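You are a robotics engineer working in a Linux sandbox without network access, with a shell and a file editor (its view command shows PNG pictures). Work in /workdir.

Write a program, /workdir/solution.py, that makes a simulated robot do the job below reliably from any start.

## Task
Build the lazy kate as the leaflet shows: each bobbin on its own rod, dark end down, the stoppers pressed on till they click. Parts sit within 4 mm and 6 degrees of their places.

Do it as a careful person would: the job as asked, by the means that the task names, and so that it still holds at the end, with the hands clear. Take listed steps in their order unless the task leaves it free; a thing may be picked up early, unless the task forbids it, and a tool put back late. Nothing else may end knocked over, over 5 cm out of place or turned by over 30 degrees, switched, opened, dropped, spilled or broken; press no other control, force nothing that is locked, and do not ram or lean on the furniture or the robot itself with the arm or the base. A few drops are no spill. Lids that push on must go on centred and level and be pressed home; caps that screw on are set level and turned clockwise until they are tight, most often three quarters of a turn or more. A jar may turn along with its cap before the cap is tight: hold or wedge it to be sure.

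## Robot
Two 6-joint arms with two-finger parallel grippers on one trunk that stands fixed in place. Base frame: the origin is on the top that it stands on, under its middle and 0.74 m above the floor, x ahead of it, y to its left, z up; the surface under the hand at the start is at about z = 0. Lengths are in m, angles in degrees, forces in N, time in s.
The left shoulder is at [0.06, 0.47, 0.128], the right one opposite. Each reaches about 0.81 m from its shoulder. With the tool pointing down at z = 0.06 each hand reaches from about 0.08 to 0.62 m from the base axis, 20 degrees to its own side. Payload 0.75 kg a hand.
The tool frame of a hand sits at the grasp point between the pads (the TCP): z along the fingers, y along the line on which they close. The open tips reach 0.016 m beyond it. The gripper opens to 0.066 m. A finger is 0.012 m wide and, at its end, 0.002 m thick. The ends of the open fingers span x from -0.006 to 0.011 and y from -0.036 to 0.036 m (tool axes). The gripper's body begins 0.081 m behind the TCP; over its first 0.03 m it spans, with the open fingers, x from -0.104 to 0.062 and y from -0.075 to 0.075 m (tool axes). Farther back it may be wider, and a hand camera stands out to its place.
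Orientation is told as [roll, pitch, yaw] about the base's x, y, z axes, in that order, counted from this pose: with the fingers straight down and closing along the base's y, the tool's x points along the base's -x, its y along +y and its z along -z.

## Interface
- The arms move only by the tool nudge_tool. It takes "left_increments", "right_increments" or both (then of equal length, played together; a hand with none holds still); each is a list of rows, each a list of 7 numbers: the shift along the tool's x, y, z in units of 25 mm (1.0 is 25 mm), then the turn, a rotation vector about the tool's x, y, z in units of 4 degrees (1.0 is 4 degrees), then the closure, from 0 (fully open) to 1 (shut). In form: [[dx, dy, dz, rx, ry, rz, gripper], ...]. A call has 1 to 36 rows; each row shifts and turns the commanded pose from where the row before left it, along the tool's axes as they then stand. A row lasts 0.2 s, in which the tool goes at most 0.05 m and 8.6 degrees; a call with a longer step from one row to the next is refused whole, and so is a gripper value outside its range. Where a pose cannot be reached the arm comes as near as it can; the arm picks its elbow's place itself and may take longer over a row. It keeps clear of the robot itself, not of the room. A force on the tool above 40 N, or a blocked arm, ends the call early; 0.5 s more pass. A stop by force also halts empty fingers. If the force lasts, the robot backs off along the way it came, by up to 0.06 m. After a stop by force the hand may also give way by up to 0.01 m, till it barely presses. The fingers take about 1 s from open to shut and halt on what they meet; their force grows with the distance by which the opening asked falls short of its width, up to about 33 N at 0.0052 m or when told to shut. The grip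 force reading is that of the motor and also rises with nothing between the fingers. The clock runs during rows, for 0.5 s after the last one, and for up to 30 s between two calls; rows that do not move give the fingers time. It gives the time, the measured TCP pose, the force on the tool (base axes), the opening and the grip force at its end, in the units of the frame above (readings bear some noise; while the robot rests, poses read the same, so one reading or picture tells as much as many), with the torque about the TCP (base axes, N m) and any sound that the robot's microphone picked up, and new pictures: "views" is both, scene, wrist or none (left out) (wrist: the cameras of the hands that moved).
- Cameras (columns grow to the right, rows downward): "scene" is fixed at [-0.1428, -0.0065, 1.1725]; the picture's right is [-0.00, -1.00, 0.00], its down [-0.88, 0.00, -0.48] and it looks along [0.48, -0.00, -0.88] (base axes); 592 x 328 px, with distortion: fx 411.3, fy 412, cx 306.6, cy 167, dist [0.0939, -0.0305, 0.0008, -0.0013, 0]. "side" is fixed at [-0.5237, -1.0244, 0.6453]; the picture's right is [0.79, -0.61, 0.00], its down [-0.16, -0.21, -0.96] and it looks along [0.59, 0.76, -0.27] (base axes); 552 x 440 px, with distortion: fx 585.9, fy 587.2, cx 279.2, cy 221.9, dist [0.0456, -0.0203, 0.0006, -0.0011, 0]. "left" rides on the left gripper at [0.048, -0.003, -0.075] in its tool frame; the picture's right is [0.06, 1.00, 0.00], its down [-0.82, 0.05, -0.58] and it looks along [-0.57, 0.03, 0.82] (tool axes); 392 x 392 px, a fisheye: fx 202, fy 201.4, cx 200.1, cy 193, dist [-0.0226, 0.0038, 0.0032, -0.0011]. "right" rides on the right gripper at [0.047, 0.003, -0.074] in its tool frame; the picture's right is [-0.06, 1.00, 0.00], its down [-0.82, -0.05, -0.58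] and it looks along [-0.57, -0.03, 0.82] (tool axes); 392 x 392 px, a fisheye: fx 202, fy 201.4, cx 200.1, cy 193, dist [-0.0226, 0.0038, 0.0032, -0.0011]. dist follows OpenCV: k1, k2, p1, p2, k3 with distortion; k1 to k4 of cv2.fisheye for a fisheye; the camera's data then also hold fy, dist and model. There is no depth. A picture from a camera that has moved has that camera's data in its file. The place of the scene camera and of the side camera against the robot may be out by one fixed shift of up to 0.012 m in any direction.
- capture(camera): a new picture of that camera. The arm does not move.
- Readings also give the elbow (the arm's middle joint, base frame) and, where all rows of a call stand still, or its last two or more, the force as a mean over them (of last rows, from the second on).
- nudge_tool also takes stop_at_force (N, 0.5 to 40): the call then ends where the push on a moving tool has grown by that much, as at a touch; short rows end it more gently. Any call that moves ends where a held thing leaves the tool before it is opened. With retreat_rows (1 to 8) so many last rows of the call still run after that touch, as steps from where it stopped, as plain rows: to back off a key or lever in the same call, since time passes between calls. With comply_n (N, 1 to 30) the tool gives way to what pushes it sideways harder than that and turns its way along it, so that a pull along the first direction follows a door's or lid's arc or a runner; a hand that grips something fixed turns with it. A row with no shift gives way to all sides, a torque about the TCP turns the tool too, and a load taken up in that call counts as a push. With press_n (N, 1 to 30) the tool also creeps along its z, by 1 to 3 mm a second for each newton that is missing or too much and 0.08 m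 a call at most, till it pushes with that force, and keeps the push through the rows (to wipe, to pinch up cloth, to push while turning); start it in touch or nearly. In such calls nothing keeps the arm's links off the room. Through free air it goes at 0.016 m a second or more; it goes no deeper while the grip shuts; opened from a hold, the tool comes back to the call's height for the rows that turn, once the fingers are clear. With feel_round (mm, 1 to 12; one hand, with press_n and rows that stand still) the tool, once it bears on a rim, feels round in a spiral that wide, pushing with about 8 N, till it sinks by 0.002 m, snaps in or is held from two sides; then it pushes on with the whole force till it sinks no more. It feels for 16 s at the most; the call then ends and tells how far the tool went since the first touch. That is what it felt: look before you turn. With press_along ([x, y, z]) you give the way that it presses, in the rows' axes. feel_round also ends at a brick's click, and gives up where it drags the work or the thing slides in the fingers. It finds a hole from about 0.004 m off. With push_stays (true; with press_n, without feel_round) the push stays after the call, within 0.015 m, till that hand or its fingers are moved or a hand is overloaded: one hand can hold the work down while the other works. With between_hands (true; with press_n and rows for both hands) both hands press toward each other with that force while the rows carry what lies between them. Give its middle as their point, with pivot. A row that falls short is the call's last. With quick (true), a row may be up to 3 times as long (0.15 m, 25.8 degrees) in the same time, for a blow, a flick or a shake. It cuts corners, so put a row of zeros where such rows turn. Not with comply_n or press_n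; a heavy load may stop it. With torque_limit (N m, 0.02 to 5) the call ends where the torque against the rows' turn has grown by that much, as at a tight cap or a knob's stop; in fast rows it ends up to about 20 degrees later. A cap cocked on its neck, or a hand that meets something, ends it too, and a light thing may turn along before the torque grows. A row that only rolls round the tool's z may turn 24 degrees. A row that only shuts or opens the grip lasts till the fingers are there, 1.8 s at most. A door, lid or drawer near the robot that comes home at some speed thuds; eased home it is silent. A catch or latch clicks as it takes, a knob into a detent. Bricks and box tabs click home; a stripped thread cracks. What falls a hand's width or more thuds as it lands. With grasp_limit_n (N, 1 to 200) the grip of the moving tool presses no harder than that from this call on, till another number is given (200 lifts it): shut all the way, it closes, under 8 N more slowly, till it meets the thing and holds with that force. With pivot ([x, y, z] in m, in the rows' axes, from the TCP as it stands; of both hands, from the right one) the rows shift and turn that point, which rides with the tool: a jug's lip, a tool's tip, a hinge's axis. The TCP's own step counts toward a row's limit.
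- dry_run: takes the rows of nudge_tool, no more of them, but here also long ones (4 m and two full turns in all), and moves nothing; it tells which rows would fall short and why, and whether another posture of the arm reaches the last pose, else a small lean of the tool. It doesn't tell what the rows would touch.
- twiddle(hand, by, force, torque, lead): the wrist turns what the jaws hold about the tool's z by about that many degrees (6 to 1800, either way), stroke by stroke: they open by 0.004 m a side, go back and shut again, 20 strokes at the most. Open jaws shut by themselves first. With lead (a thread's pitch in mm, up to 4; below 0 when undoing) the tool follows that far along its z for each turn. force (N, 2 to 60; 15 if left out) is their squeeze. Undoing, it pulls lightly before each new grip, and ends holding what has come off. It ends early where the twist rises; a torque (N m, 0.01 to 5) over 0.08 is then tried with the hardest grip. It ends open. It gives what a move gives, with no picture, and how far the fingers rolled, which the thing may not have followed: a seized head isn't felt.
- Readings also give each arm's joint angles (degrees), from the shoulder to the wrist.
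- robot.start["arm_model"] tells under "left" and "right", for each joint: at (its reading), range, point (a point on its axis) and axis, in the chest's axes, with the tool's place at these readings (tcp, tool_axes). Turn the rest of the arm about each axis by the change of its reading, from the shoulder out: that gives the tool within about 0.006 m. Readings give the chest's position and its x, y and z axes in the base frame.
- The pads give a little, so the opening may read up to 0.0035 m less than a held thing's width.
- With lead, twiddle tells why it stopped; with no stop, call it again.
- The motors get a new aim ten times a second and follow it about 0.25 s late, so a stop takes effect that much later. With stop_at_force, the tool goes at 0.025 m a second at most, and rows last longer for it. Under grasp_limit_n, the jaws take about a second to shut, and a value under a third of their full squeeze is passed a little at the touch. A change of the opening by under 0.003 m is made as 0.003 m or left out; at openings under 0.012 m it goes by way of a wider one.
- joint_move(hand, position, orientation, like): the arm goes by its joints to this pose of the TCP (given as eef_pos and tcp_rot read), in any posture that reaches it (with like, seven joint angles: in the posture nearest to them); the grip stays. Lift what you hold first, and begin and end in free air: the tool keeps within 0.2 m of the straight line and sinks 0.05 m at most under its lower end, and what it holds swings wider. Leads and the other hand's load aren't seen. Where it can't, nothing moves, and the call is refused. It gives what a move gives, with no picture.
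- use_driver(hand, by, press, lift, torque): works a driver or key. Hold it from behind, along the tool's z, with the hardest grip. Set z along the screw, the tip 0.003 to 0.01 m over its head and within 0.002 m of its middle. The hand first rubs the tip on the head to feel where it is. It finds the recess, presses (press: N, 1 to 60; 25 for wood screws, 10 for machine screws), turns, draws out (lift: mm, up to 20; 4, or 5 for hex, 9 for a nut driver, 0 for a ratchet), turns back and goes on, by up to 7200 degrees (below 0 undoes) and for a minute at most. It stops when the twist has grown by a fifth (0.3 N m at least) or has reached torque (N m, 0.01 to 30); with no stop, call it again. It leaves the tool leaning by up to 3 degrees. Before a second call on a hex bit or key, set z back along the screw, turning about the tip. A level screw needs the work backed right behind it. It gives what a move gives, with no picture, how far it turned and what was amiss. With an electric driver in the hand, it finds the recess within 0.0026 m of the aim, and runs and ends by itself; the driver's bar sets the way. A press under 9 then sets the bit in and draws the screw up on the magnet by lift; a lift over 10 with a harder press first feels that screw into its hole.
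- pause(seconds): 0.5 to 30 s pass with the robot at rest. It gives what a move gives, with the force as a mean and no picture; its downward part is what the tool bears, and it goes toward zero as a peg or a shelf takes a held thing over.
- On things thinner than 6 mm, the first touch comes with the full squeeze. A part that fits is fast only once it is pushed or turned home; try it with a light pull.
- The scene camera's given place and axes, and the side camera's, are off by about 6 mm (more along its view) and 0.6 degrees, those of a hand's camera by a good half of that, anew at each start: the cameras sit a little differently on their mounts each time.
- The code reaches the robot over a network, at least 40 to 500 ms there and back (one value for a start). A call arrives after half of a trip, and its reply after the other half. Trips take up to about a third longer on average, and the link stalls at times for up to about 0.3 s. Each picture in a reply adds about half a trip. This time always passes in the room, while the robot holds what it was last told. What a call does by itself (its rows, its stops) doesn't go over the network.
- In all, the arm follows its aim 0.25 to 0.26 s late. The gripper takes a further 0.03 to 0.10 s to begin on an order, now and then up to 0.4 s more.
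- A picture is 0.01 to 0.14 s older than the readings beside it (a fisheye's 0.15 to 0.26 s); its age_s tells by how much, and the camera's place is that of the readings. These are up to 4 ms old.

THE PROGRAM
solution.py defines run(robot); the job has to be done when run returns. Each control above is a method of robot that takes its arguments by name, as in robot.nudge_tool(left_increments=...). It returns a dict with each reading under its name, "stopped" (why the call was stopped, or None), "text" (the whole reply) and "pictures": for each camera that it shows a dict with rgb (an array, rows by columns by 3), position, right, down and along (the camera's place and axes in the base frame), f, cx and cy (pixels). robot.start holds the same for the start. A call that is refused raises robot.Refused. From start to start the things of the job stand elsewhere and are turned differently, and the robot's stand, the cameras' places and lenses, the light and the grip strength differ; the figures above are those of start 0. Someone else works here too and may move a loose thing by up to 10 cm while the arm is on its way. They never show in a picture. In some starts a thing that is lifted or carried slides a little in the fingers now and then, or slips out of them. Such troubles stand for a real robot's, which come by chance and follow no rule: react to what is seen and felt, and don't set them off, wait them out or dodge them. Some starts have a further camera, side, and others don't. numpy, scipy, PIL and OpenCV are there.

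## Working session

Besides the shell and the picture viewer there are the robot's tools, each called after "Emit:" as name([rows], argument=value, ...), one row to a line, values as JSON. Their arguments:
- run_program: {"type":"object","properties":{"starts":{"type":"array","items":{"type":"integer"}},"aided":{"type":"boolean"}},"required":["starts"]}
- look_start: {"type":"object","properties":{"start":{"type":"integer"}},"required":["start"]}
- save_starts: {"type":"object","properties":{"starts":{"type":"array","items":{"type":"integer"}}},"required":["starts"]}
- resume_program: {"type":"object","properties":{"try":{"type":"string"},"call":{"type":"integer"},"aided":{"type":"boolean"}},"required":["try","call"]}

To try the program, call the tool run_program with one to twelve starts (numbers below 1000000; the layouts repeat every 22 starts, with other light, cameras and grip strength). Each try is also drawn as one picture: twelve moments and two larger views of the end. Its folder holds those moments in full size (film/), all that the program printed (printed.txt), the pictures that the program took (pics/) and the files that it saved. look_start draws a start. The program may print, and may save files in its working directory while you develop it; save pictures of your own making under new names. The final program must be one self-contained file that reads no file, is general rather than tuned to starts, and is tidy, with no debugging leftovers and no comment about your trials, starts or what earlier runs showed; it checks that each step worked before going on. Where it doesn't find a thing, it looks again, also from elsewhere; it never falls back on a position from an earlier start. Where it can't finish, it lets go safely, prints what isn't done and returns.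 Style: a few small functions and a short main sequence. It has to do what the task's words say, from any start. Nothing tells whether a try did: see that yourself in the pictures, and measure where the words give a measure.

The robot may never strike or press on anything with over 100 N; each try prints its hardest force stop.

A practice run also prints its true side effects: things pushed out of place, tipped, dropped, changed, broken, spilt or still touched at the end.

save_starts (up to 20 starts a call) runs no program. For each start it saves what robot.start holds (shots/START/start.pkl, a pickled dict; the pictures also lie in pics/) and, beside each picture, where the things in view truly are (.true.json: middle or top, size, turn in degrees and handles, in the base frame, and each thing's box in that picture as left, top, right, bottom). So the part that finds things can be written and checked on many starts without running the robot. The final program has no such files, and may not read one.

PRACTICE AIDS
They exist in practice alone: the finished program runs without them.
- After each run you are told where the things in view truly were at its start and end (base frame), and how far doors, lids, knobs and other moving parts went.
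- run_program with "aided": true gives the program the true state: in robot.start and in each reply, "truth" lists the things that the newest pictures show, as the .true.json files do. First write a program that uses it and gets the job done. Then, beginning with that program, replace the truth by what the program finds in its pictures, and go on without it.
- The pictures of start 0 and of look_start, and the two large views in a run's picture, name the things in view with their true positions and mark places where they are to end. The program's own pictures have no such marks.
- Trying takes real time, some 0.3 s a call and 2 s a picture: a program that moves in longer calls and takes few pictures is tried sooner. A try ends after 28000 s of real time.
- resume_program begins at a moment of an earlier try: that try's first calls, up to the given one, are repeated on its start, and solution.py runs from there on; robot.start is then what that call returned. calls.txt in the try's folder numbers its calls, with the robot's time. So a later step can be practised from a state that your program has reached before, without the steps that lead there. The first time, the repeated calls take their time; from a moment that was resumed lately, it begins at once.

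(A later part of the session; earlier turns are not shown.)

```bash
cd /workdir; sed -n 1000,1480p kate.py
```

```text
    (score,), (sight,) = resemblance(cameras, part.shape.chief(), part.pose()[None], place.scene(part))
    return score / (sight + .05) + .3, sight


def agreement(place, part, cameras):
    return fit(cameras, [part], place.scene(), [part.freedom(.2)], [2], 0)[1]


def judge(place, part, cameras):
    """How well the part's edges and colours agree with the pictures: about 1 if it is there, 0 if not."""
    match = agreement(place, part, cameras)
    (score,), (sight,) = resemblance(cameras, part.shape.spots, part.pose()[None], place.scene(part))
    return (match * min(1, sight / .25) + 1.5 * score / (sight + .3)) * min(1, shows(place, part, cameras)[0] / .2)


def confirm(place, part, cameras):
    if judge(place, part, cameras) < .4:
        part.forget()
        raise Trouble(f"the {part.name} is not where it should be")


def locate(place, part, cameras, poses):
    """Starting from the best of these poses, lay the part where the pictures show it, and tell how well they do."""
    heart, others, results = part.shape.heart(), place.scene(part), []
    hearts, least = (poses @ heart)[:, :3, 3], min(part.kind.width, part.kind.height) / 4
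    scores = resemblance(cameras, part.shape.spots, poses)[0] - 9 * (gap(others, hearts) < least)
    tilt = .08 * part.kind.tall
    spread = np.array([.004, .004, .003 + part.kind.height / 15, tilt, tilt, .1]) * (np.arange(80) > 0)[:, None]
    for _ in range(min(5, len(poses))):
        best = scores.argmax()
        pose = poses[best] @ heart
        scores[(norm(hearts - hearts[best], axis=1) < part.kind.width) & (poses[:, :3, 2] @ pose[:3, 2] > .7)] = -np.inf
        for size in (1, 1, .6, .4, .2):
            steps = twist(RANDOM.normal(size=spread.shape) * spread * size)
            tried = frame(pose[:3, 3], steps[:, :3, :3] @ pose[:3, :3]) @ frame(steps[:, :3, 3]) @ inv(heart)
            tried = at_rest(place, part.shape, tried)
            pose = tried[resemblance(cameras, part.shape.spots, tried)[0].argmax()] @ heart
        part.put(pose @ inv(heart))
        for scale, reach in ((4, 7), (2, 4)):
            fit(cameras, [part], place.scene(), [part.freedom(scale)], (reach, 2), 40)
        results.append((judge(place, part, cameras) - 9 * (gap(others, part.middle()[None])[0] < least), part.place))
    merit, part.place = max(results, key=lambda result: result[0])
    return merit


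def find_in_hand(place, part, cameras):
    """Lay a held part anew, in case it has slid or turned between the fingers."""
    start, results = part.place, [(judge(place, part, cameras) + .06, part.place)]
    spread = np.array([4 * MM, MM, 4 * MM, DEG, 9 * DEG, DEG]) * (3 if part.kind.tall else 1)
    steps = RANDOM.normal(size=(3000, 6)) * (1, 0, 1, 0, 1, 0) * RANDOM.uniform(.2, 1.3, (3000, 1))
    places = twist(steps * spread) @ start
    scores = resemblance(cameras, part.shape.spots, part.carrier.pose() @ places)[0]
    for _ in range(14):
        part.place = places[scores.argmax()]
        scores[norm(steps - steps[scores.argmax()], axis=1) < .6] = -np.inf
        for scale, reach in ((3, 16), (2, 8)):
            fit(cameras, [part], place.scene(), [part.freedom(scale)], (reach, 3))
        moved = norm((untwist(part.place @ inv(start)) / spread)[::2])
        results.append((judge(place, part, cameras) - .04 * moved, part.place))
    part.place = max(results, key=lambda result: result[0])[1]


def hole_below(place, stopper, camera):
    """How much the picture speaks for the stopper's dark hole being at its lower end and not at its top."""
    pose, vote = stopper.pose(), 0
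    for height, sign in [(0, -1), (STOPPERS.height, 1)]:
        points = apply(pose, np.vstack([RING * 1.2 * MM, RING * 2.5 * MM, RING * 7 * MM]) + height * UP)
        pixels, seen = camera.sees(points, place.scene(stopper))
        facing = sign * unit(camera.pose()[:3, 3] - points[0]) @ pose[:3, 2]
        if facing > .2 and seen.mean() > .8:
            light = np.log(sample(camera.rgb, pixels).mean(1) + .04)
            vote -= sign * facing * np.clip(np.median(light[24:]) - light[:24].min() - .22, -.22, .5)
    return vote


def find_axis(place, stopper, cameras):
    """A stopper is nearly a ball, so each picture since it was found has a vote on how it stands or lies."""
    poses, middle = at_rest(place, STOPPER, frame(stopper.middle()) @ STOPPER_POSTURES), stopper.middle()
    for camera in cameras:
        weight = shows(place, stopper, [camera])[1] * camera.focal[0] / norm(camera.pose()[:3, 3] - middle)
        for i, pose in enumerate(poses if weight else []):
            stopper.put(pose)
            match = fit([camera], [stopper], place.scene(), [stopper.freedom(2)], (5, 2, 2), 15)[1]
            stopper.votes[i] += weight * (match + .6 * hole_below(place, stopper, camera))
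        stopper.put(poses[0])
    stopper.put(poses[stopper.votes.argmax()])
    fit(cameras, [stopper], place.scene(), [stopper.freedom(2)], (6, 3, 2, 2), 30)


def drop_missing(place, cameras):
    """Forget the loose parts that should be in plain sight but are not. Tells whether there were any."""
    missing = [part for part in place.parts() if not part.seat and not isinstance(part.carrier, Arm)
               and (seen := shows(place, part, cameras))[0] < .1 and seen[1] > .25]
    for part in missing:
        part.forget()
    return bool(missing)


def find(place, part, cameras):
    """Look for the part in the seats that are open, in its holder and then everywhere."""
    homes = [(seat.home(), seat) for seat in place.open_seats() if part in seat.parts and not seat.part]
    homes += [(place.board.pose() @ pose, None) for pose in part.holders]
    for pose, seat in homes:
        part.put(pose, place.base if seat else place.board)
        fit(cameras, [part], place.scene(), [part.freedom()], (5, 2))
        if judge(place, part, cameras) > .6:
            return seat and seat.take(part)
    if locate(place, part, cameras, likely_poses(place, part, cameras)) < .6:
        part.forget()
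    elif part.kind is STOPPERS:
        find_axis(place, part, cameras)


def look_out(place, position, azimuth, tilt):
    cameras = []
    for arm in place.arms:
        place.travel(arm, tool(np.multiply(position, (1, arm.side, 1)), azimuth * arm.side, tilt))
        cameras += place.look([arm])
        place.park(arm)
    return cameras


def survey(place):
    """Search for the parts whose places are not known, from more and more sides."""
    for arm in place.arms:
        place.park(arm)
    cameras = place.look(place.arms) + [overview(place)]
    drop_missing(place, cameras)
    for lookout in LOOKOUTS:
        if place.lost():
            cameras += look_out(place, *lookout)
        for part in sorted(place.lost(), key=lambda part: -part.kind.width):
            find(place, part, cameras)


# ---------------------------------------------------------------- planning

def strain(arm, tools):
    return .2 * norm(arm.inverse(tools)[..., [3, 5]], axis=-1)


def merits(place, arm, tools, opening, bodies, wanted=True):
    """How good it is to go through tools[0], tools[1] and so on, and to back off from the first; -inf without room."""
    rooms = np.full(tools.shape[1:-2], 2.5) * wanted
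    for stage in [*tools, backed(tools[0], 25 * MM), backed(tools[0], 55 * MM)]:
        left = rooms >= place.least
        rooms[left] = np.minimum(rooms[left], place.room(arm, arm.inverse(stage[left]), opening, bodies))
    return np.where(rooms >= place.least, rooms - strain(arm, tools[0]), -np.inf)


def grip_merits(place, part, poses, ahead=(), wanted=(True, True)):
    """The merits for each arm, each grip and each turn about the part, with the part going through these poses."""
    tools = poses[:, None, None] @ TURNS @ part.kind.grips[:, None]
    return np.array([merits(place, arm, tools, part.kind.opening, [*place.scene(part), *ahead], np.reshape(grips, (-1, 1)))
                     for arm, grips in zip(place.arms, wanted)])


def lifting(pose):
    return raised(pose, np.array([0, 25, 50]) * MM)


def sliding(seat, drop):
    return seat.plumb(np.linspace(drop - seat.kind.depth, 30 * MM, 5))


def free_spots(place, part, count):
    """Poses in which the part would stand or lie on level ground, well clear of all else."""
    spots = apply(place.board.pose(), RANDOM.uniform((-.24, -.3, 0), (.07, .3, 0), (30 * count, 3)))
    postures = [np.eye(4)] * 12 * (part.kind is not RODS) + list(lying(12)) * (part.kind is not PADS)
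    poses = frame(spots) @ RANDOM.choice(postures, len(spots)) @ frame(-UP * part.kind.height / 2)
    poses = at_rest(place, part.shape, poses)
    points = apply(poses, part.shape.outline(X)[0][::5])
    around = (points[:, :, None] + TURNS[::9, :3, 0] * 15 * MM).reshape(len(poses), -1, 3)
    clear = gap([place.base, place.mast, *place.scene(part)[4:]], points).min(1) > 35 * MM
    return poses[clear & (np.ptp(floor_under(place, around), axis=1) == 0)][:count]


def plan(place, part, seat, ahead=()):
    """Merit, arm and grip to take the part to its seat, or else to a spot from which it can be taken there.

    With bodies that are still ahead, it is always taken to a spot which they will leave free.
    """
    costs = part.kind.costs + RANDOM.normal(size=(2, len(part.kind.costs))) * .3 * part.failures
    here = grip_merits(place, part, lifting(part.pose()))
    there = np.max([grip_merits(place, part, sliding(seat, drop)).max(2) - 20 * drop for drop in part.kind.drops], 0)
    options = [(np.minimum(here.max(2), -np.inf if ahead else there) - costs, None)]
    if np.isneginf(options[0][0]).all() and np.isfinite(here).any():
        for spot in free_spots(place, part, 120):
            between = grip_merits(place, part, lifting(spot), ahead, np.isfinite(here.max(2)) | np.isfinite(there)).max(2)
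            onward = max((np.minimum(between, there) - costs).max(), -9) - .7 * (lean(spot) > 1)
            apart = min(gap(place.scene(part)[4:] + [place.base], spot[None, :3, 3])[0], .12)
            options.append((np.minimum(here.max(2), between) - costs + onward + 8 * apart - 7, spot))
    merit, spot = max(options, key=lambda option: option[0].max())
    arm, grip = np.unravel_index(merit.argmax(), merit.shape)
    return merit.max(), place.arms[arm], TURNS[here[arm, grip].argmax()] @ part.kind.grips[grip], spot


def next_move(place, seats):
    """Part, seat, arm, grip and spot for the next move. Bobbins that the rods would wall in are fetched first."""
    wishes = [(seat, [part for part in seat.parts if part.place is not None and not part.seat], ()) for seat in seats]
    for seat in place.steps[2] * (seats == place.steps[0]):
        bobbin, ahead = seat.parts[0], [place.columns]
        if bobbin.place is not None and grip_merits(place, bobbin, lifting(bobbin.pose()), ahead).max() < 1.3:
            wishes.insert(0, (seat, [bobbin], ahead))
    for place.least, (seat, parts, ahead) in itertools.product((1, .65, .35), wishes):
        plans = [(*plan(place, part, seat, ahead), part) for part in parts]
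        merit, arm, grip, spot, part = max(plans, key=lambda option: option[0], default=[-np.inf] * 5)
        if merit > -np.inf:
            return part, seat, arm, grip, spot
    raise Trouble(f"no part for {seats[0].name} is found or can be reached")


# ---------------------------------------------------------------- handling parts

def approach(place, arm, part, grip):
    """Go near the part, and make sure by a close look that it and its neighbours lie as was thought."""
    place.park(place.other(arm))
    arm.closure, planned = 1 - part.kind.opening / OPEN, part.pose()
    place.travel(arm, backed(planned @ grip, 55 * MM))
    cameras = place.look([arm], part, scale=2)
    if part.kind is STOPPERS:
        find_axis(place, part, cameras)
    confirm(place, part, cameras)
    if drop_missing(place, cameras) or part.pose()[:3, 2] @ planned[:3, 2] < .9:
        raise Trouble(f"things are not as they were by the {part.name}")
    turns = np.einsum("nij,ij->n", (part.pose() @ TURNS)[:, :3, :3], planned[:3, :3])
    part.place = part.place @ TURNS[turns.argmax()]


def lift(place, arm, part):
    """Lift the part, first drawing it out if it stands under the wall's ledge."""
    start, asides = arm.pose(), np.vstack([np.zeros(3), RING * 18 * MM])
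    points = apply(raised(part.pose(), 30 * MM), part.shape.outline(X)[0]) + asides[:, None]
    aside = asides[np.minimum(gap([place.furniture], points).min(1), 15 * MM).argmax()]
    if aside.any():
        arm.move(frame(aside + 7 * MM * UP) @ start, 4 * MM)
    arm.move(frame(aside + 50 * MM * UP) @ start, 8 * MM)


def pick(place, arm, part, grip):
    approach(place, arm, part, grip)
    for distance in (25 * MM, 0):
        arm.move(backed(part.pose() @ grip, distance), 8 * MM)
        arm.learn_lag()
        confirm(place, part, place.look([arm], part))
    for attempt in range(4):
        miss = (inv(arm.pose()) @ part.pose() @ grip)[:3, 3]
        if norm(miss) < 2.5 * MM or attempt == 3:
            break
        arm.run_in(part.pose() @ grip, -15 * MM * arm.pose()[:3, 2])
        arm.learn_lag(.7)
        place.look([arm], part)
    arm.grip(0, grasp_limit_n=part.kind.squeeze)
    if not .5 * part.kind.width < arm.width < part.kind.width + 3 * MM:
        raise Trouble(f"the {part.name} is not between the fingers")
    part.place, part.carrier, arm.load = frame(miss * (1, 0, 1)) @ inv(grip), arm, part
    lift(place, arm, part)
    place.look([arm], part, scale=3)


def aligned(arm, target):
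    """The tool's pose that brings what it holds to the target with the least turn."""
    pose = arm.load.pose()
    turn = twist(np.r_[0, 0, 0, np.cross(pose[:3, 2], target[:3, 2])])
    return frame(target[:3, 3]) @ turn @ frame(-pose[:3, 3]) @ arm.pose()


def carry(place, arm, ways):
    """Bring what the hand holds to the top of the best of these ways down. Returns its number and the tool's poses."""
    part = arm.load
    tools = np.swapaxes(ways, 0, 1)[:, :, None] @ TURNS @ inv(part.place)
    merit = merits(place, arm, tools, part.kind.opening, place.scene(part)) - .5 * np.arange(len(ways))[:, None]
    if np.isneginf(merit).all():
        raise Trouble(f"there is no room to set the {part.name} down as it is held")
    way, turn = np.unravel_index((merit + RANDOM.normal(size=len(TURNS)) * .4 * part.failures).argmax(), merit.shape)
    place.travel(arm, tools[-1, way, turn])
    return way, tools[::-1, way, turn]


def release(place, arm, pose, carrier=None):
    """Let go of the part, which then comes to rest in this pose, and back off."""
    part, arm.load = arm.load, None
    part.put(pose, carrier)
    arm.grip(part.kind.opening)
    arm.move(backed(arm.pose(), 55 * MM), 10 * MM)


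def put_down(place, arm, spots):
    part = arm.load
    spot = spots[carry(place, arm, np.array([lifting(spot) for spot in spots]))[0]]
    for height in (25 * MM, 8 * MM):
        place.look([arm], part)
        arm.move(aligned(arm, raised(spot, height)), 8 * MM)
        arm.learn_lag()
    place.look([arm], part)
    arm.move(aligned(arm, raised(spot, -1.5 * MM)), 4 * MM)
    release(place, arm, at_rest(place, part.shape, part.pose()[None])[0])
    part.votes = STOPPER_POSTURES[:, :3, 2] @ part.pose()[:3, 2] * 300 / (1 + part.failures)
    place.look([arm], part, scale=2)


def line_up(place, arm, part, seat, aside):
    """Bring the part just above the mouth, so far aside of where that is seen."""
    for attempt, height in enumerate(np.array([12, 4, 4, 4, 4, 4]) * MM):
        arm.run_in(aligned(arm, seat.pose(height) @ frame(aside)), 12 * MM * UP)
        place.look(place.arms, part, seat.host())
        if norm((seat.offset(part) - aside)[:2]) < (.8 + .1 * attempt) * MM:
            return arm.learn_lag(1)
        arm.learn_lag(max(1 / (attempt + 1), .4))


def thread(place, arm, part, seat):
    """Lower the part's end into the mouth, or else try a little to each side. Tells whether it went in."""
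    for aside in np.vstack([np.zeros((2, 3)), RING[::4] * 1.5 * MM]):
        line_up(place, arm, part, seat, aside)
        arm.move(frame(-(seat.offset(part)[2] + 6 * MM) * seat.pose(0)[:3, 2]) @ arm.pose(), 3 * MM)
        place.look(place.arms, part, seat.host())
        if seat.offset(part)[2] < -3 * MM:
            return True
        arm.move(raised(arm.pose(), 10 * MM))
        place.look(place.arms, part, seat.host(), scale=3)
    return False


def lower(place, arm, part, seat, drop):
    """Slide the part down till it is so far above its seat, or goes no farther."""
    end, above = drop - part.kind.depth, np.inf
    while end + 2 * MM < seat.offset(part)[2] < above - 1.5 * MM:
        above = seat.offset(part)[2]
        arm.move(aligned(arm, seat.plumb(max(above - 35 * MM, end))), 6 * MM)
        place.look(place.arms, part, seat.host())


def present(place, arm, part, seat):
    """Carry the part over its seat and have the other hand watch. Returns the height from which to let it go."""
    way, tools = carry(place, arm, np.array([sliding(seat, drop) for drop in part.kind.drops]))
    place.watch(place.other(arm), arm, tools[::2], seat.pose(np.array([-12, -2, 5, 12]) * MM)[:, :3, 3])
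    cameras = place.look(place.arms, part, seat.host(), scale=3)
    if part.kind is STOPPERS and sum(hole_below(place, part, camera) for camera in cameras) < -.1:
        part.place = part.place @ frame(UP * STOPPERS.height) @ spin(Y, np.pi)
    if lean(part.pose()) > 30 * DEG:
        raise Trouble(f"the {part.name} is held the wrong way up")
    return part.kind.drops[way]


def insert(place, arm, part, seat):
    """Put what the hand holds in its seat, and see that it is there."""
    drop = present(place, arm, part, seat)
    while not thread(place, arm, part, seat):
        part.failures += 1
        if part.failures % 3 == 0:
            raise Trouble(f"the {part.name} does not go in")
        place.park(place.other(arm))
        drop = present(place, arm, part, seat)
    seat.take(part)
    lower(place, arm, part, seat, drop)
    release(place, arm, seat.home(), place.base)
    confirm(place, part, place.look(place.arms, part))


def press(place, stopper):
    """Push on the stopper's top with the shut fingertips, harder and harder, till it clicks."""
    def touching(height):
        return frame(stopper.middle() + UP * (STOPPERS.height / 2 + height))
    stances = np.array([tool((0, 0, 0), azimuth, tilt) @ frame(-FINGERTIP)
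                        for azimuth in range(0, 360, 10) for tilt in (15, 25, 35)])
    tools = touching(np.array([[0], [.03]]))[:, None] @ stances
    merit = np.array([merits(place, arm, tools, 0, place.scene(stopper)) + np.tile((.4, .2, 0), 36) for arm in place.arms])
    best, stance = np.unravel_index(merit.argmax(), merit.shape)
    arm, stance, clicks = place.arms[best], stances[stance], place.clicks()
    place.park(place.other(arm))
    arm.closure = 1.
    place.travel(arm, touching(30 * MM) @ stance)
    for height in (15 * MM, 5 * MM):
        place.look([arm], stopper)
        arm.move(touching(height) @ stance, 6 * MM)
        arm.learn_lag()
    place.look([arm], stopper)
    top = touching(0)
    with contextlib.suppress(Trouble):
        for force in range(2, 35, 4):
            if place.clicks() == clicks:
                arm.move(top @ stance, 3 * MM, arm.yielding(-UP * force, top[:3, 3]))
    arm.move(raised(top, 30 * MM) @ stance, 4 * MM)
    stopper.clicked = place.clicks() > clicks
    if not stopper.clicked:
        stopper.failures += 1
        raise Trouble("a stopper does not click")


# ---------------------------------------------------------------- the job

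def advance(place):
    """Do the next thing: press a stopper, seat a part, or move one to where it can be gripped for that."""
    if drop_missing(place, [overview(place)]):
        survey(place)
    seats = [seat for seat in place.open_seats() if not seat.part]
    for seat in place.open_seats():
        if seat.part and not (seat.part.failures and seats):
            return press(place, seat.part)
    part, seat, arm, grip, spot = next_move(place, seats)
    clicks = place.clicks()
    try:
        pick(place, arm, part, grip)
        if spot is None:
            insert(place, arm, part, seat)
        else:
            put_down(place, arm, [spot])
    except Trouble:
        part.failures += 1
        raise
    finally:
        part.clicked = place.clicks() > clicks


def let_go(place, arm):
    """Leave what the hand holds in its seat or on a free spot, and back off with open fingers."""
    arm.note(place.robot.pause(seconds=1.5))
    part = arm.load
    if part and arm.width < .5 * part.kind.width:
        arm.load = part.forget()
    elif part and part.seat:
        return release(place, arm, part.seat.home(), place.base)
    elif part:
        place.least = .35
        spots = free_spots(place, part, 40)
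        return put_down(place, arm, np.vstack([raised(spots, height) for height in (0, 10 * MM, 25 * MM)]))
    if arm.pose()[2, 3] < .2:
        arm.grip(min(arm.width + 15 * MM, OPEN))
        arm.move(backed(arm.pose(), 40 * MM))


def set_up(place):
    find_board(place, place.robot.start["pictures"]["scene"])
    for arm in place.arms:
        place.park(arm)
    place.ready = any(find_board(place, place.robot.capture(camera="scene")["pictures"]["scene"]) for _ in range(3))
    if not place.ready:
        raise Trouble("the board is not found")


def inspect(place):
    """Look the kate over from both sides, for the bobbins and the stoppers on top of them."""
    for arm in place.arms:
        place.park(arm)
    cameras = look_out(place, *LOOKOUTS[2])
    for seat in place.steps[3] + place.steps[2]:
        fit(cameras, [seat.part], place.scene(), [seat.part.freedom(2)], (6, 2))
        confirm(place, seat.part, cameras)
        if norm(seat.part.middle() - seat.plumb(seat.kind.height / 2 - seat.kind.depth)[:3, 3]) > 7 * MM:
            seat.part.forget()
            raise Trouble(f"{seat.name} is not in its place")


def build(place):
    if not place.ready:
        set_up(place)
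    for arm in place.arms:
        let_go(place, arm)
    survey(place)
    while place.open_seats():
        advance(place)
    inspect(place)


def run(robot):
    place = Workplace(robot)
    for _ in range(14):
        try:
            build(place)
            break
        except Trouble as trouble:
            print(f"Trying again, as {trouble}.")
    for step, arm in itertools.product((let_go, Workplace.park), place.arms):
        with contextlib.suppress(Trouble):
            step(place, arm)
    undone = [seat.name for step in place.steps for seat in step if not seat.done()]
    print(f"Not done: {', '.join(undone)}." if undone else "The lazy kate is built.")
```

```bash
cd /workdir; cat dev/shim.py; cat dev/res.py; cat dev/ed.py; cat dev/sp.sh; cat dev/lk.py
```

```text
from harness import *
import kate as K
from kate import *
class Still:
    Refused=Exception
    def __init__(s,S):
        import json
        s.start=pickle.load(open(f'/workdir/shots/{S}/start.pkl','rb')); s.truth=json.load(open(f'/workdir/shots/{S}/pics/000_scene.true.json'))['things']
    def joint_move(s,**k): raise Exception()
def spy(robot,out='spy.txt',pics='looks',dump='states.pkl'):
    """write truth next to the estimates, and keep pictures of the looks"""
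    F=open(out,'w') if out else sys.stdout; state={}; D=open(dump,'wb') if dump else None
    if pics: os.makedirs(pics,exist_ok=True)
    def say(*a): print(f'[{robot.n} {robot.time:.0f}s]',*a,file=F,flush=True)
    def versus(p):
        if p.place is None: return p.name+' lost'
        t=near(robot.truth,p.name.split()[-1],p.middle()); s=f'{p.name} l{lean(p.pose())/DEG:.1f}'
        return s+(f'/{t["tilt"]} e{(p.middle()-t["centre"])*1e3}' if t else '')
    old=Workplace.look; oldfit=K.fit
    def fit(*a,**k): state['fit']=r=oldfit(*a,**k); return r
    K.fit=fit
    def look(s,arms,*parts,**k):
        before=[a.pose() for a in arms]; oc=Arm.camera; shots={a:oc(a) for a in arms}; Arm.camera=lambda a:shots[a]
        if dump:
            for o in (s,*s.arms): o.robot=None
            replies=[a.reply for a in s.arms]
            for a in s.arms: a.reply=None
            pickle.dump((robot.n,s,arms,parts,k,[pack({'pictures':r['pictures']})['pictures'] if a in arms else None for a,r in zip(s.arms,replies)],robot.truth),D); D.flush()
            for o in (s,*s.arms): o.robot=robot
            for a,r in zip(s.arms,replies): a.reply=r
        try: cams=old(s,arms,*parts,**k)
        finally: Arm.camera=oc
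        state['P']=s; f=state['fit']
        moved=' '.join('%.0f'%(norm(a.pose()[:3,3]-b[:3,3])*1e3) for a,b in zip(arms,before))
        extra=''
        if state.get('seat') and parts and isinstance(parts[0].carrier,Arm): extra=f"@{(inv(state['seat'].pose(0))@parts[0].pose())[:3,3]*1e3} F{parts[0].carrier.force}"
        say('  look',''.join(a.hand[0] for a in arms),'%d %.2f'%f,'d',moved,'; '.join(versus(p) for p in parts if isinstance(p,Part)),extra)
        if pics: cv2.imwrite(f'{pics}/{robot.n:04d}.jpg',tile([show(c,s.scene(),s.scene(),1.5,f'{robot.n}') for c in cams],len(cams)))
        return cams
    Workplace.look=look
    def wrap(name,before=None,after=None):
        f=getattr(K,name)
        def g(*a,**k):
            if before: before(*a,**k)
            try: r=f(*a,**k)
            except Trouble as e:
                if not getattr(e,'told',0): say('TROUBLE in',name,e); e.told=1
                raise
            if after: after(r,*a,**k)
            return r
        setattr(K,name,g)
    def picking(P,arm,part,grip):
        state['seat']=None; t=part.pose()@grip; say('PICK',part.name,arm.hand,(part.middle()*1e3).round(),'grip %.0f az %.0f tilt %.0f'%(np.degrees(np.arccos(-grip[2,2])),heading(t[:3,2])/DEG,np.degrees(np.arccos(-t[2,2]))),'least',P.least)
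    wrap('pick',picking,lambda r,P,arm,*a:say('  width',arm.width))
    wrap('insert',lambda P,arm,part,seat:(state.update(seat=seat),say('INSERT',seat.name)),lambda r,P,arm,part,seat:say('SEATED',brief(near(robot.truth,part.name.split()[-1],part.middle())),part.clicked))
    wrap('carry',None,lambda r,P,arm,ways:say('  way',r[0],'az %.0f'%(heading(r[1][0][:3,2])/DEG)))
    wrap('put_down',lambda P,arm,spots:(state.update(seat=None),say('PUT',arm.load.name,(spots[0][:3,3]*1e3).round(),round(lean(spots[0])/DEG))))
    wrap('press',lambda P,s:say('PRESS'),lambda r,P,s:say('PRESSED'))
    wrap('survey',lambda P:say('SURVEY'),lambda r,P:say('  found','; '.join(versus(p) for p in P.kit if not p.seat)))
    wrap('inspect',lambda P:say('INSPECT'),lambda r,P:say('  seen','; '.join(versus(p) for p in P.kit[6:])))
    wrap('next_move'); wrap('let_go'); wrap('find_board',None,lambda r,P,pic:say('board',r,P.board.place[:2,3]*1e3))
    wrap('locate',None,lambda r,P,p,*a:say('  locate %.2f'%r,versus(p)))
    def judged(r,P,p,cams):
        if sys._getframe(2).f_code.co_name not in ('locate','find_in_hand','<listcomp>') and (r<.6 or not p.carrier): say('  judge %.2f'%r,'shows %.2f %.2f'%shows(P,p,cams))
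    wrap('judge',None,judged)
    wrap('find_in_hand',lambda P,p,c:state.update(was=p.place),lambda r,P,p,c:say('  in hand moved',untwist(p.place@inv(state['was']))/([MM]*3+[DEG]*3),'agree %.2f'%agreement(P,p,c)))
    wrap('find_axis',None,lambda r,P,p,c:say('  axis',versus(p),np.sort(p.votes)[-3:].round()))
    wrap('drop_missing',lambda P,cams:say('  stock',' '.join('%s %.2f/%.1f'%(p.name[:2],*s) for p in P.parts() if not p.seat and (s:=shows(P,p,cams))[1]>.1 and s[0]<.25)))
    oy=Arm.yielding
    def yielding(s,force,point): say('  push',-force[2],'F',s.force); return oy(s,force,point)
    Arm.yielding=yielding
    return state
def inject(robot,kinds):
    """let one part of each of these kinds fall on its way"""
    R=np.random.default_rng(int(os.getcwd().split('start')[-1])); left={k:R.integers(3) for k in kinds}; old=K.carry
    def carry(P,arm,ways):
        k=arm.load.name.split()[-1]
        if k in left and len(ways[0])==5:
            left[k]-=1
            if left[k]<0:
                del left[k]; follow=Arm.follow
                def cut(s,path,*a,**kw):
                    Arm.follow=follow; s.follow(path[:int(len(path)*R.uniform(.05,.9))+1]); s.grip(min(s.width+.02,OPEN)); s.grip(0); raise Trouble('INJECTED drop of '+k)
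                Arm.follow=cut
        return old(P,arm,ways)
    K.carry=carry
def dev_run(robot,past=None,upto=10**9,drops=(),stop=None,limit=4000):
    import traceback
    robot=Proxy(robot,past,upto); inject(robot,drops); spy(robot); old=K.advance; osv=K.survey
    def advance(P):
        if stop and stop(P): raise End()
        old(P)
    def survey(P):
        if robot.time>limit: raise End()
        osv(P)
    K.advance,K.survey=advance,survey
    try: K.run(robot)
    except End: print('ENDED by the wrapper')
    except Exception: traceback.print_exc(limit=-3,file=sys.stdout)
"""short report of a batch"""
from moves import *
for d in sorted(glob.glob(f'/workdir/runs/{sys.argv[1]}*')):
    S=open(d+'/spy.txt').read().split('\n'); P=open(d+'/printed.txt').read().strip().split('\n')
    print(os.path.basename(d),P[-1][:60],'| picks',sum('] PICK' in l for l in S),'puts',sum('] PUT' in l for l in S),'looks',sum('  look' in l for l in S))
    for l in [l for l in S if 'TROUBLE' in l or 'SURVEY' in l][1:7]: print('   ',l[:170])
    for l in [l for l in moves(d+'/log.pkl') if 'snap' not in l and 'board' not in l and 'base' not in l and '[647' not in l and 'new at [32' not in l][:5]: print('  ',l[:170])
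def sub(path,pairs):
    path='/workdir/src/'+path if '/' not in path else path
    s=open(path).read()
    for a,b in pairs:
        assert s.count(a)==1,(path,s.count(a),a)
        s=s.replace(a,b)
    open(path,'w').write(s)
def between(path,start,end,new):
    path='/workdir/src/'+path
    s=open(path).read(); i=s.index(start); j=s.index(end,i+1) if end else len(s); open(path,'w').write(s[:i]+new+s[j:])
def build():
    import os; os.system('python3 /workdir/build.py')
#!/bin/bash
# sp.sh RUN FROM TO : spy lines of calls FROM..TO
awk -v a=$2 -v b=$3 '{n=substr($1,2)+0; if(n>=a&&n<=b)print}' /workdir/runs/$1/spy.txt | grep -v stock | sed 's/felt pad/pad/g; s/  */ /g; s/; rod l[^@]*@/ @/' | cut -c1-${4:-130}
import sys,cv2; from harness import tile
ims=[]
for a in sys.argv[3:]:
    run,ns=a.split(':')
    for n in ns.split(','):
        im=cv2.imread(f'/workdir/runs/{run}/looks/{int(n):04d}.jpg'); w=im.shape[0]
        ims+=[cv2.resize(im[:,i:i+w],(int(sys.argv[2]),)*2,interpolation=cv2.INTER_AREA) for i in range(0,im.shape[1],w)]
cv2.imwrite('/workdir/v/a.jpg',tile(ims,int(sys.argv[1])))
```

Emit:
run_program(starts=[66,67,70,72,73], aided=true)

```text
start 66: the program ran to its end; ended at 805 s after 349 calls; force stops 0; side effects: none; picture: runs/024_start66/film.png
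truly, at the start (base frame, m): steel rod middle [0.365, 0.205, 0.088], turned -90.0 degrees; felt brake pad middle [0.275, 0.19, 0.021], turned -90.0 degrees; spinning bobbin middle [0.391, -0.256, 0.059], turned 178.0 degrees; steel rod middle [0.365, 0.26, 0.088], turned -90.0 degrees; felt brake pad middle [0.275, 0.258, 0.021], turned -90.0 degrees; spinning bobbin middle [0.233, -0.207, 0.059], turned 131.0 degrees; steel rod middle [0.365, 0.315, 0.088], turned -90.0 degrees; felt brake pad middle [0.275, 0.326, 0.021], turned -90.0 degrees; spinning bobbin middle [0.433, -0.123, 0.059], turned -177.0 degrees; wooden stopper middle [0.103, 0.077, 0.013], turned -178.0 degrees; wooden stopper middle [0.238, -0.106, 0.022], turned -93.0 degrees; wooden stopper middle [0.17, 0.029, 0.013], turned 54.0 degrees; napkin basket middle [0.32, -0.61, 0.025], turned -90.0 degrees; yellow t-shirt middle [0.324, 0.684, 0.039], its own corners (two of the hem, then the upper outer ends) [[0.265, 0.678, 0.006], [0.306, 0.683, 0.005], [0.361, 0.586, 0.005], [0.278, 0.76, 0.005]], the middle of its top edge [0.417, 0.677, 0.005], 20% lying open; shirt basket middle [0.32, 0.682, 0.025], turned -90.0 degrees; button coverer lever middle [0.723, 0.64, 0.346], turned to -0.0 degrees (shut 0.0, open 75.0)
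truly, at the end (base frame, m): steel rod middle [0.325, -0.065, 0.092], turned -170.0 degrees; felt brake pad middle [0.326, 0.019, 0.043], turned -69.0 degrees; spinning bobbin middle [0.391, -0.256, 0.059], turned 178.0 degrees; steel rod middle [0.325, 0.02, 0.092], turned 177.0 degrees; felt brake pad middle [0.325, -0.065, 0.043], turned -91.0 degrees; spinning bobbin middle [0.327, -0.217, 0.059], turned 135.0 degrees; steel rod middle [0.325, 0.105, 0.092], turned 24.0 degrees; felt brake pad middle [0.263, 0.291, 0.013], turned -85.0 degrees; spinning bobbin middle [0.098, -0.226, 0.05], turned 142.0 degrees; wooden stopper middle [0.103, 0.077, 0.013], turned -178.0 degrees; wooden stopper middle [0.238, -0.106, 0.022], turned -93.0 degrees; wooden stopper middle [0.17, 0.029, 0.013], turned 54.0 degrees; napkin basket middle [0.32, -0.61, 0.025], turned -90.0 degrees; yellow t-shirt middle [0.324, 0.684, 0.039], its own corners (two of the hem, then the upper outer ends) [[0.265, 0.678, 0.006], [0.306, 0.683, 0.005], [0.361, 0.586, 0.005], [0.278, 0.76, 0.005]], the middle of its top edge [0.417, 0.677, 0.005], 20% lying open; shirt basket middle [0.32, 0.682, 0.025], turned -90.0 degrees; lazy kate board middle [0.325, 0.02, 0.016], turned -90.0 degrees
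truly, parts that move: button coverer lever turns from 0 (shut) to 75 (open) degrees: -0 at the start, -0 to -0 on the way, -0 at the end
Trying again, as INJECTED drop of rod.
Trying again, as INJECTED drop of pad.
Trying again, as no part for the left felt pad is found or can be reached.
Trying again, as no part for the left felt pad is found or can be reached.
Trying again, as no part for the left felt pad is found or can be reached.
Trying again, as no part for the left felt pad is found or can be reached.
Trying again, as no part for the left felt pad is found or can be reached.
Trying again, as no part for the left felt pad is found or can be reached.
Trying again, as no part for the left felt pad is found or can be reached.
Trying again, as no part for the left felt pad is found or can be reached.
Trying again, as no part for the left felt pad is found or can be reached.
Trying again, as no part for the left felt pad is found or can be reached.
Trying again, as no part for the left felt pad is found or can be reached.
Trying again, as no part for the left felt pad is found or can be reached.
Not done: the left felt pad, the middle grey bobbin, the right teal bobbin, the left orange bobbin, the right stopper, the middle stopper, the left stopper.

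start 67: the program ran to its end; ended at 1883 s after 540 calls; force stops 0; side effects: none; picture: runs/024_start67/film.png
truly, at the start (base frame, m): steel rod middle [0.365, 0.255, 0.088], turned -90.0 degrees; felt brake pad middle [0.275, 0.24, 0.021], turned -90.0 degrees; spinning bobbin middle [0.336, -0.258, 0.059], turned 51.0 degrees; steel rod middle [0.365, 0.31, 0.088], turned -90.0 degrees; felt brake pad middle [0.275, 0.308, 0.021], turned -90.0 degrees; spinning bobbin middle [0.223, -0.082, 0.059], turned 11.0 degrees; steel rod middle [0.365, 0.365, 0.088], turned -90.0 degrees; felt brake pad middle [0.275, 0.376, 0.021], turned -90.0 degrees; spinning bobbin middle [0.421, -0.085, 0.059], turned 88.0 degrees; wooden stopper middle [0.134, 0.159, 0.013], turned 68.0 degrees; wooden stopper middle [0.146, 0.035, 0.013], turned -14.0 degrees; wooden stopper middle [0.3, -0.106, 0.022], turned 107.0 degrees; napkin basket middle [0.32, -0.56, 0.025], turned -90.0 degrees; yellow t-shirt middle [0.324, 0.734, 0.039], its own corners (two of the hem, then the upper outer ends) [[0.265, 0.728, 0.006], [0.306, 0.733, 0.005], [0.361, 0.636, 0.005], [0.278, 0.81, 0.005]], the middle of its top edge [0.417, 0.727, 0.005], 20% lying open; shirt basket middle [0.32, 0.732, 0.025], turned -90.0 degrees; snap tube middle [0.77, 0.515, 0.326], turned -153.0 degrees
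truly, at the end (base frame, m): steel rod middle [0.325, -0.015, 0.092], turned 180.0 degrees; felt brake pad middle [0.275, 0.24, 0.021], turned -90.0 degrees; spinning bobbin middle [0.336, -0.258, 0.059], turned 51.0 degrees; steel rod middle [0.325, 0.07, 0.092], turned 179.0 degrees; felt brake pad middle [0.275, 0.308, 0.021], turned -90.0 degrees; spinning bobbin middle [0.223, -0.082, 0.059], turned 11.0 degrees; steel rod middle [0.442, 0.34, 0.019], turned 80.0 degrees; felt brake pad middle [0.275, 0.376, 0.021], turned -90.0 degrees; spinning bobbin middle [0.421, -0.085, 0.059], turned 88.0 degrees; wooden stopper middle [0.134, 0.159, 0.013], turned 68.0 degrees; wooden stopper middle [0.146, 0.035, 0.013], turned -14.0 degrees; wooden stopper middle [0.3, -0.106, 0.022], turned 107.0 degrees; napkin basket middle [0.32, -0.56, 0.025], turned -90.0 degrees; lazy kate base middle [0.325, 0.07, 0.024], turned -90.0 degrees; lazy kate board middle [0.325, 0.07, 0.016], turned -90.0 degrees; yellow t-shirt middle [0.324, 0.734, 0.039], its own corners (two of the hem, then the upper outer ends) [[0.265, 0.728, 0.006], [0.306, 0.733, 0.005], [0.361, 0.636, 0.005], [0.278, 0.81, 0.005]], the middle of its top edge [0.417, 0.727, 0.005], 20% lying open
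Trying again, as INJECTED drop of rod.
Trying again, as no part for the left rod is found or can be reached.
Trying again, as no part for the left rod is found or can be reached.
Trying again, as no part for the left rod is found or can be reached.
Trying again, as no part for the left rod is found or can be reached.
Trying again, as no part for the left rod is found or can be reached.
Trying again, as no part for the left rod is found or can be reached.
Trying again, as no part for the left rod is found or can be reached.
Trying again, as no part for the left rod is found or can be reached.
Trying again, as no part for the left rod is found or can be reached.
Trying again, as no part for the left rod is found or can be reached.
Trying again, as no part for the left rod is found or can be reached.
Trying again, as no part for the left rod is found or can be reached.
ENDED by the wrapper

start 70: the program ran to its end; ended at 1922 s after 570 calls; force stops 0; side effects: none; picture: runs/024_start70/film.png
truly, at the start (base frame, m): steel rod middle [0.365, 0.255, 0.088], turned -90.0 degrees; felt brake pad middle [0.275, 0.24, 0.021], turned -90.0 degrees; spinning bobbin middle [0.321, -0.258, 0.059], turned -91.0 degrees; steel rod middle [0.365, 0.31, 0.088], turned -90.0 degrees; felt brake pad middle [0.275, 0.308, 0.021], turned -90.0 degrees; spinning bobbin middle [0.141, -0.155, 0.05], turned -164.0 degrees; steel rod middle [0.365, 0.365, 0.088], turned -90.0 degrees; felt brake pad middle [0.275, 0.376, 0.021], turned -90.0 degrees; spinning bobbin middle [0.411, -0.131, 0.059], turned -172.0 degrees; wooden stopper middle [0.162, 0.148, 0.013], turned -19.0 degrees; wooden stopper middle [0.214, -0.05, 0.022], turned 59.0 degrees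; wooden stopper middle [0.135, -0.068, 0.013], turned -111.0 degrees; napkin basket middle [0.32, -0.56, 0.025], turned -90.0 degrees; leaflet middle [0.528, 0.05, 0.473], turned -92.0 degrees; lazy kate base middle [0.325, 0.07, 0.024], turned -90.0 degrees; lazy kate board middle [0.325, 0.07, 0.016], turned -90.0 degrees
truly, at the end (base frame, m): steel rod middle [0.325, -0.015, 0.092], turned -142.0 degrees; felt brake pad middle [0.275, 0.24, 0.021], turned -90.0 degrees; spinning bobbin middle [0.321, -0.258, 0.059], turned -91.0 degrees; steel rod middle [0.909, 0.077, -0.03], turned -50.0 degrees; felt brake pad middle [0.275, 0.308, 0.021], turned -90.0 degrees; spinning bobbin middle [0.141, -0.155, 0.05], turned -164.0 degrees; steel rod middle [0.325, 0.07, 0.092], turned 180.0 degrees; felt brake pad middle [0.275, 0.376, 0.021], turned -90.0 degrees; spinning bobbin middle [0.411, -0.131, 0.059], turned -172.0 degrees; wooden stopper middle [0.162, 0.148, 0.013], turned -19.0 degrees; wooden stopper middle [0.214, -0.05, 0.022], turned 58.0 degrees; wooden stopper middle [0.135, -0.068, 0.013], turned -111.0 degrees; napkin basket middle [0.32, -0.56, 0.025], turned -90.0 degrees; lazy kate board middle [0.325, 0.07, 0.016], turned -90.0 degrees; lazy kate base middle [0.325, 0.07, 0.024], turned -90.0 degrees; yellow t-shirt middle [0.324, 0.734, 0.039], its own corners (two of the hem, then the upper outer ends) [[0.265, 0.728, 0.006], [0.306, 0.733, 0.005], [0.361, 0.636, 0.005], [0.278, 0.81, 0.005]], the middle of its top edge [0.417, 0.727, 0.005], 20% lying open
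Trying again, as INJECTED drop of rod.
Trying again, as no part for the left rod is found or can be reached.
Trying again, as no part for the left rod is found or can be reached.
Trying again, as no part for the left rod is found or can be reached.
Trying again, as no part for the left rod is found or can be reached.
Trying again, as no part for the left rod is found or can be reached.
Trying again, as no part for the left rod is found or can be reached.
Trying again, as no part for the left rod is found or can be reached.
Trying again, as no part for the left rod is found or can be reached.
Trying again, as no part for the left rod is found or can be reached.
Trying again, as no part for the left rod is found or can be reached.
Trying again, as no part for the left rod is found or can be reached.
Trying again, as no part for the left rod is found or can be reached.
Trying again, as no part for the left rod is found or can be reached.
Not done: the left rod, the right felt pad, the middle felt pad, the left felt pad, the middle grey bobbin, the right teal bobbin, the left orange bobbin, the right stopper, the middle stopper, the left stopper.

start 72: the program ran to its end; ended at 1803 s after 490 calls; force stops 0; side effects: none; picture: runs/024_start72/film.png
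truly, at the start (base frame, m): steel rod middle [0.365, 0.205, 0.088], turned -90.0 degrees; felt brake pad middle [0.275, 0.19, 0.021], turned -90.0 degrees; spinning bobbin middle [0.332, -0.373, 0.05], turned -143.0 degrees; steel rod middle [0.365, 0.26, 0.088], turned -90.0 degrees; felt brake pad middle [0.275, 0.258, 0.021], turned -90.0 degrees; spinning bobbin middle [0.233, -0.177, 0.059], turned -41.0 degrees; steel rod middle [0.365, 0.315, 0.088], turned -90.0 degrees; felt brake pad middle [0.275, 0.326, 0.021], turned -90.0 degrees; spinning bobbin middle [0.386, -0.19, 0.059], turned 61.0 degrees; wooden stopper middle [0.214, 0.105, 0.022], turned 121.0 degrees; wooden stopper middle [0.092, -0.069, 0.013], turned -154.0 degrees; wooden stopper middle [0.157, -0.006, 0.013], turned 8.0 degrees; napkin basket middle [0.32, -0.61, 0.025], turned -90.0 degrees; yellow t-shirt middle [0.324, 0.684, 0.039], its own corners (two of the hem, then the upper outer ends) [[0.265, 0.678, 0.006], [0.306, 0.683, 0.005], [0.361, 0.586, 0.005], [0.278, 0.76, 0.005]], the middle of its top edge [0.417, 0.677, 0.005], 20% lying open; shirt basket middle [0.32, 0.682, 0.025], turned -90.0 degrees; leaflet middle [0.523, 0.029, 0.473], turned -92.0 degrees
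truly, at the end (base frame, m): steel rod middle [0.325, -0.065, 0.092], turned -173.0 degrees; felt brake pad middle [0.275, 0.19, 0.021], turned -90.0 degrees; spinning bobbin middle [0.332, -0.373, 0.05], turned -143.0 degrees; steel rod middle [0.325, 0.02, 0.092], turned 176.0 degrees; felt brake pad middle [0.275, 0.258, 0.021], turned -90.0 degrees; spinning bobbin middle [0.29, -0.255, 0.059], turned -50.0 degrees; steel rod middle [0.443, 0.342, 0.019], turned -37.0 degrees; felt brake pad middle [0.275, 0.326, 0.021], turned -90.0 degrees; spinning bobbin middle [0.386, -0.19, 0.059], turned 61.0 degrees; wooden stopper middle [0.214, 0.105, 0.022], turned 121.0 degrees; wooden stopper middle [0.092, -0.069, 0.013], turned -154.0 degrees; wooden stopper middle [0.157, -0.006, 0.013], turned 8.0 degrees; napkin basket middle [0.32, -0.61, 0.025], turned -90.0 degrees; yellow t-shirt middle [0.324, 0.684, 0.039], its own corners (two of the hem, then the upper outer ends) [[0.265, 0.678, 0.006], [0.306, 0.683, 0.005], [0.361, 0.586, 0.005], [0.278, 0.76, 0.005]], the middle of its top edge [0.417, 0.677, 0.005], 20% lying open; shirt basket middle [0.32, 0.682, 0.025], turned -90.0 degrees
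Trying again, as INJECTED drop of rod.
Trying again, as no part for the left rod is found or can be reached.
Trying again, as no part for the left rod is found or can be reached.
Trying again, as no part for the left rod is found or can be reached.
Trying again, as no part for the left rod is found or can be reached.
Trying again, as no part for the left rod is found or can be reached.
Trying again, as no part for the left rod is found or can be reached.
Trying again, as no part for the left rod is found or can be reached.
Trying again, as no part for the left rod is found or can be reached.
Trying again, as no part for the left rod is found or can be reached.
Trying again, as no part for the left rod is found or can be reached.
ENDED by the wrapper

start 73: the program ran to its end; ended at 471 s after 199 calls; force stops 0; side effects: none; picture: runs/024_start73/film.png
truly, at the start (base frame, m): steel rod middle [0.365, 0.255, 0.088], turned -90.0 degrees; felt brake pad middle [0.275, 0.24, 0.021], turned -90.0 degrees; spinning bobbin middle [0.399, -0.316, 0.05], turned 101.0 degrees; steel rod middle [0.365, 0.31, 0.088], turned -90.0 degrees; felt brake pad middle [0.275, 0.308, 0.021], turned -90.0 degrees; spinning bobbin middle [0.238, -0.106, 0.059], turned 82.0 degrees; steel rod middle [0.365, 0.365, 0.088], turned -90.0 degrees; felt brake pad middle [0.275, 0.376, 0.021], turned -90.0 degrees; spinning bobbin middle [0.415, -0.046, 0.059], turned -170.0 degrees; wooden stopper middle [0.126, 0.143, 0.013], turned 131.0 degrees; wooden stopper middle [0.246, -0.043, 0.022], turned 43.0 degrees; wooden stopper middle [0.129, -0.013, 0.013], turned 94.0 degrees; napkin basket middle [0.32, -0.56, 0.025], turned -90.0 degrees; leaflet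 middle [0.529, 0.051, 0.473], turned -89.0 degrees; lazy kate base middle [0.325, 0.07, 0.024], turned -90.0 degrees
truly, at the end (base frame, m): steel rod middle [0.325, -0.015, 0.092], turned -144.0 degrees; felt brake pad middle [0.275, 0.24, 0.021], turned -90.0 degrees; spinning bobbin middle [0.399, -0.316, 0.05], turned 101.0 degrees; steel rod middle [0.325, 0.07, 0.092], turned 179.0 degrees; felt brake pad middle [0.275, 0.308, 0.021], turned -90.0 degrees; spinning bobbin middle [0.238, -0.106, 0.059], turned 82.0 degrees; steel rod middle [0.46, 0.469, 0.005], turned 49.0 degrees; felt brake pad middle [0.275, 0.376, 0.021], turned -90.0 degrees; spinning bobbin middle [0.415, -0.046, 0.059], turned -170.0 degrees; wooden stopper middle [0.126, 0.143, 0.013], turned 131.0 degrees; wooden stopper middle [0.246, -0.043, 0.022], turned 43.0 degrees; wooden stopper middle [0.129, -0.013, 0.013], turned 94.0 degrees; napkin basket middle [0.32, -0.56, 0.025], turned -90.0 degrees; lazy kate board middle [0.325, 0.07, 0.016], turned -90.0 degrees; lazy kate base middle [0.325, 0.07, 0.024], turned -90.0 degrees; yellow t-shirt middle [0.324, 0.734, 0.039], its own corners (two of the hem, then the upper outer ends) [[0.265, 0.728, 0.006], [0.306, 0.733, 0.005], [0.361, 0.636, 0.005], [0.278, 0.81, 0.005]], the middle of its top edge [0.417, 0.727, 0.005], 20% lying open
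Trying again, as INJECTED drop of rod.
Trying again, as no part for the left rod is found or can be reached.
Trying again, as no part for the left rod is found or can be reached.
Trying again, as no part for the left rod is found or can be reached.
Trying again, as no part for the left rod is found or can be reached.
Trying again, as no part for the left rod is found or can be reached.
Trying again, as no part for the left rod is found or can be reached.
Trying again, as no part for the left rod is found or can be reached.
Trying again, as no part for the left rod is found or can be reached.
Trying again, as no part for the left rod is found or can be reached.
Trying again, as no part for the left rod is found or can be reached.
Trying again, as no part for the left rod is found or can be reached.
Trying again, as no part for the left rod is found or can be reached.
Trying again, as no part for the left rod is found or can be reached.
Not done: the left rod, the right felt pad, the middle felt pad, the left felt pad, the middle grey bobbin, the right teal bobbin, the left orange bobbin, the right stopper, the middle stopper, the left stopper.
```

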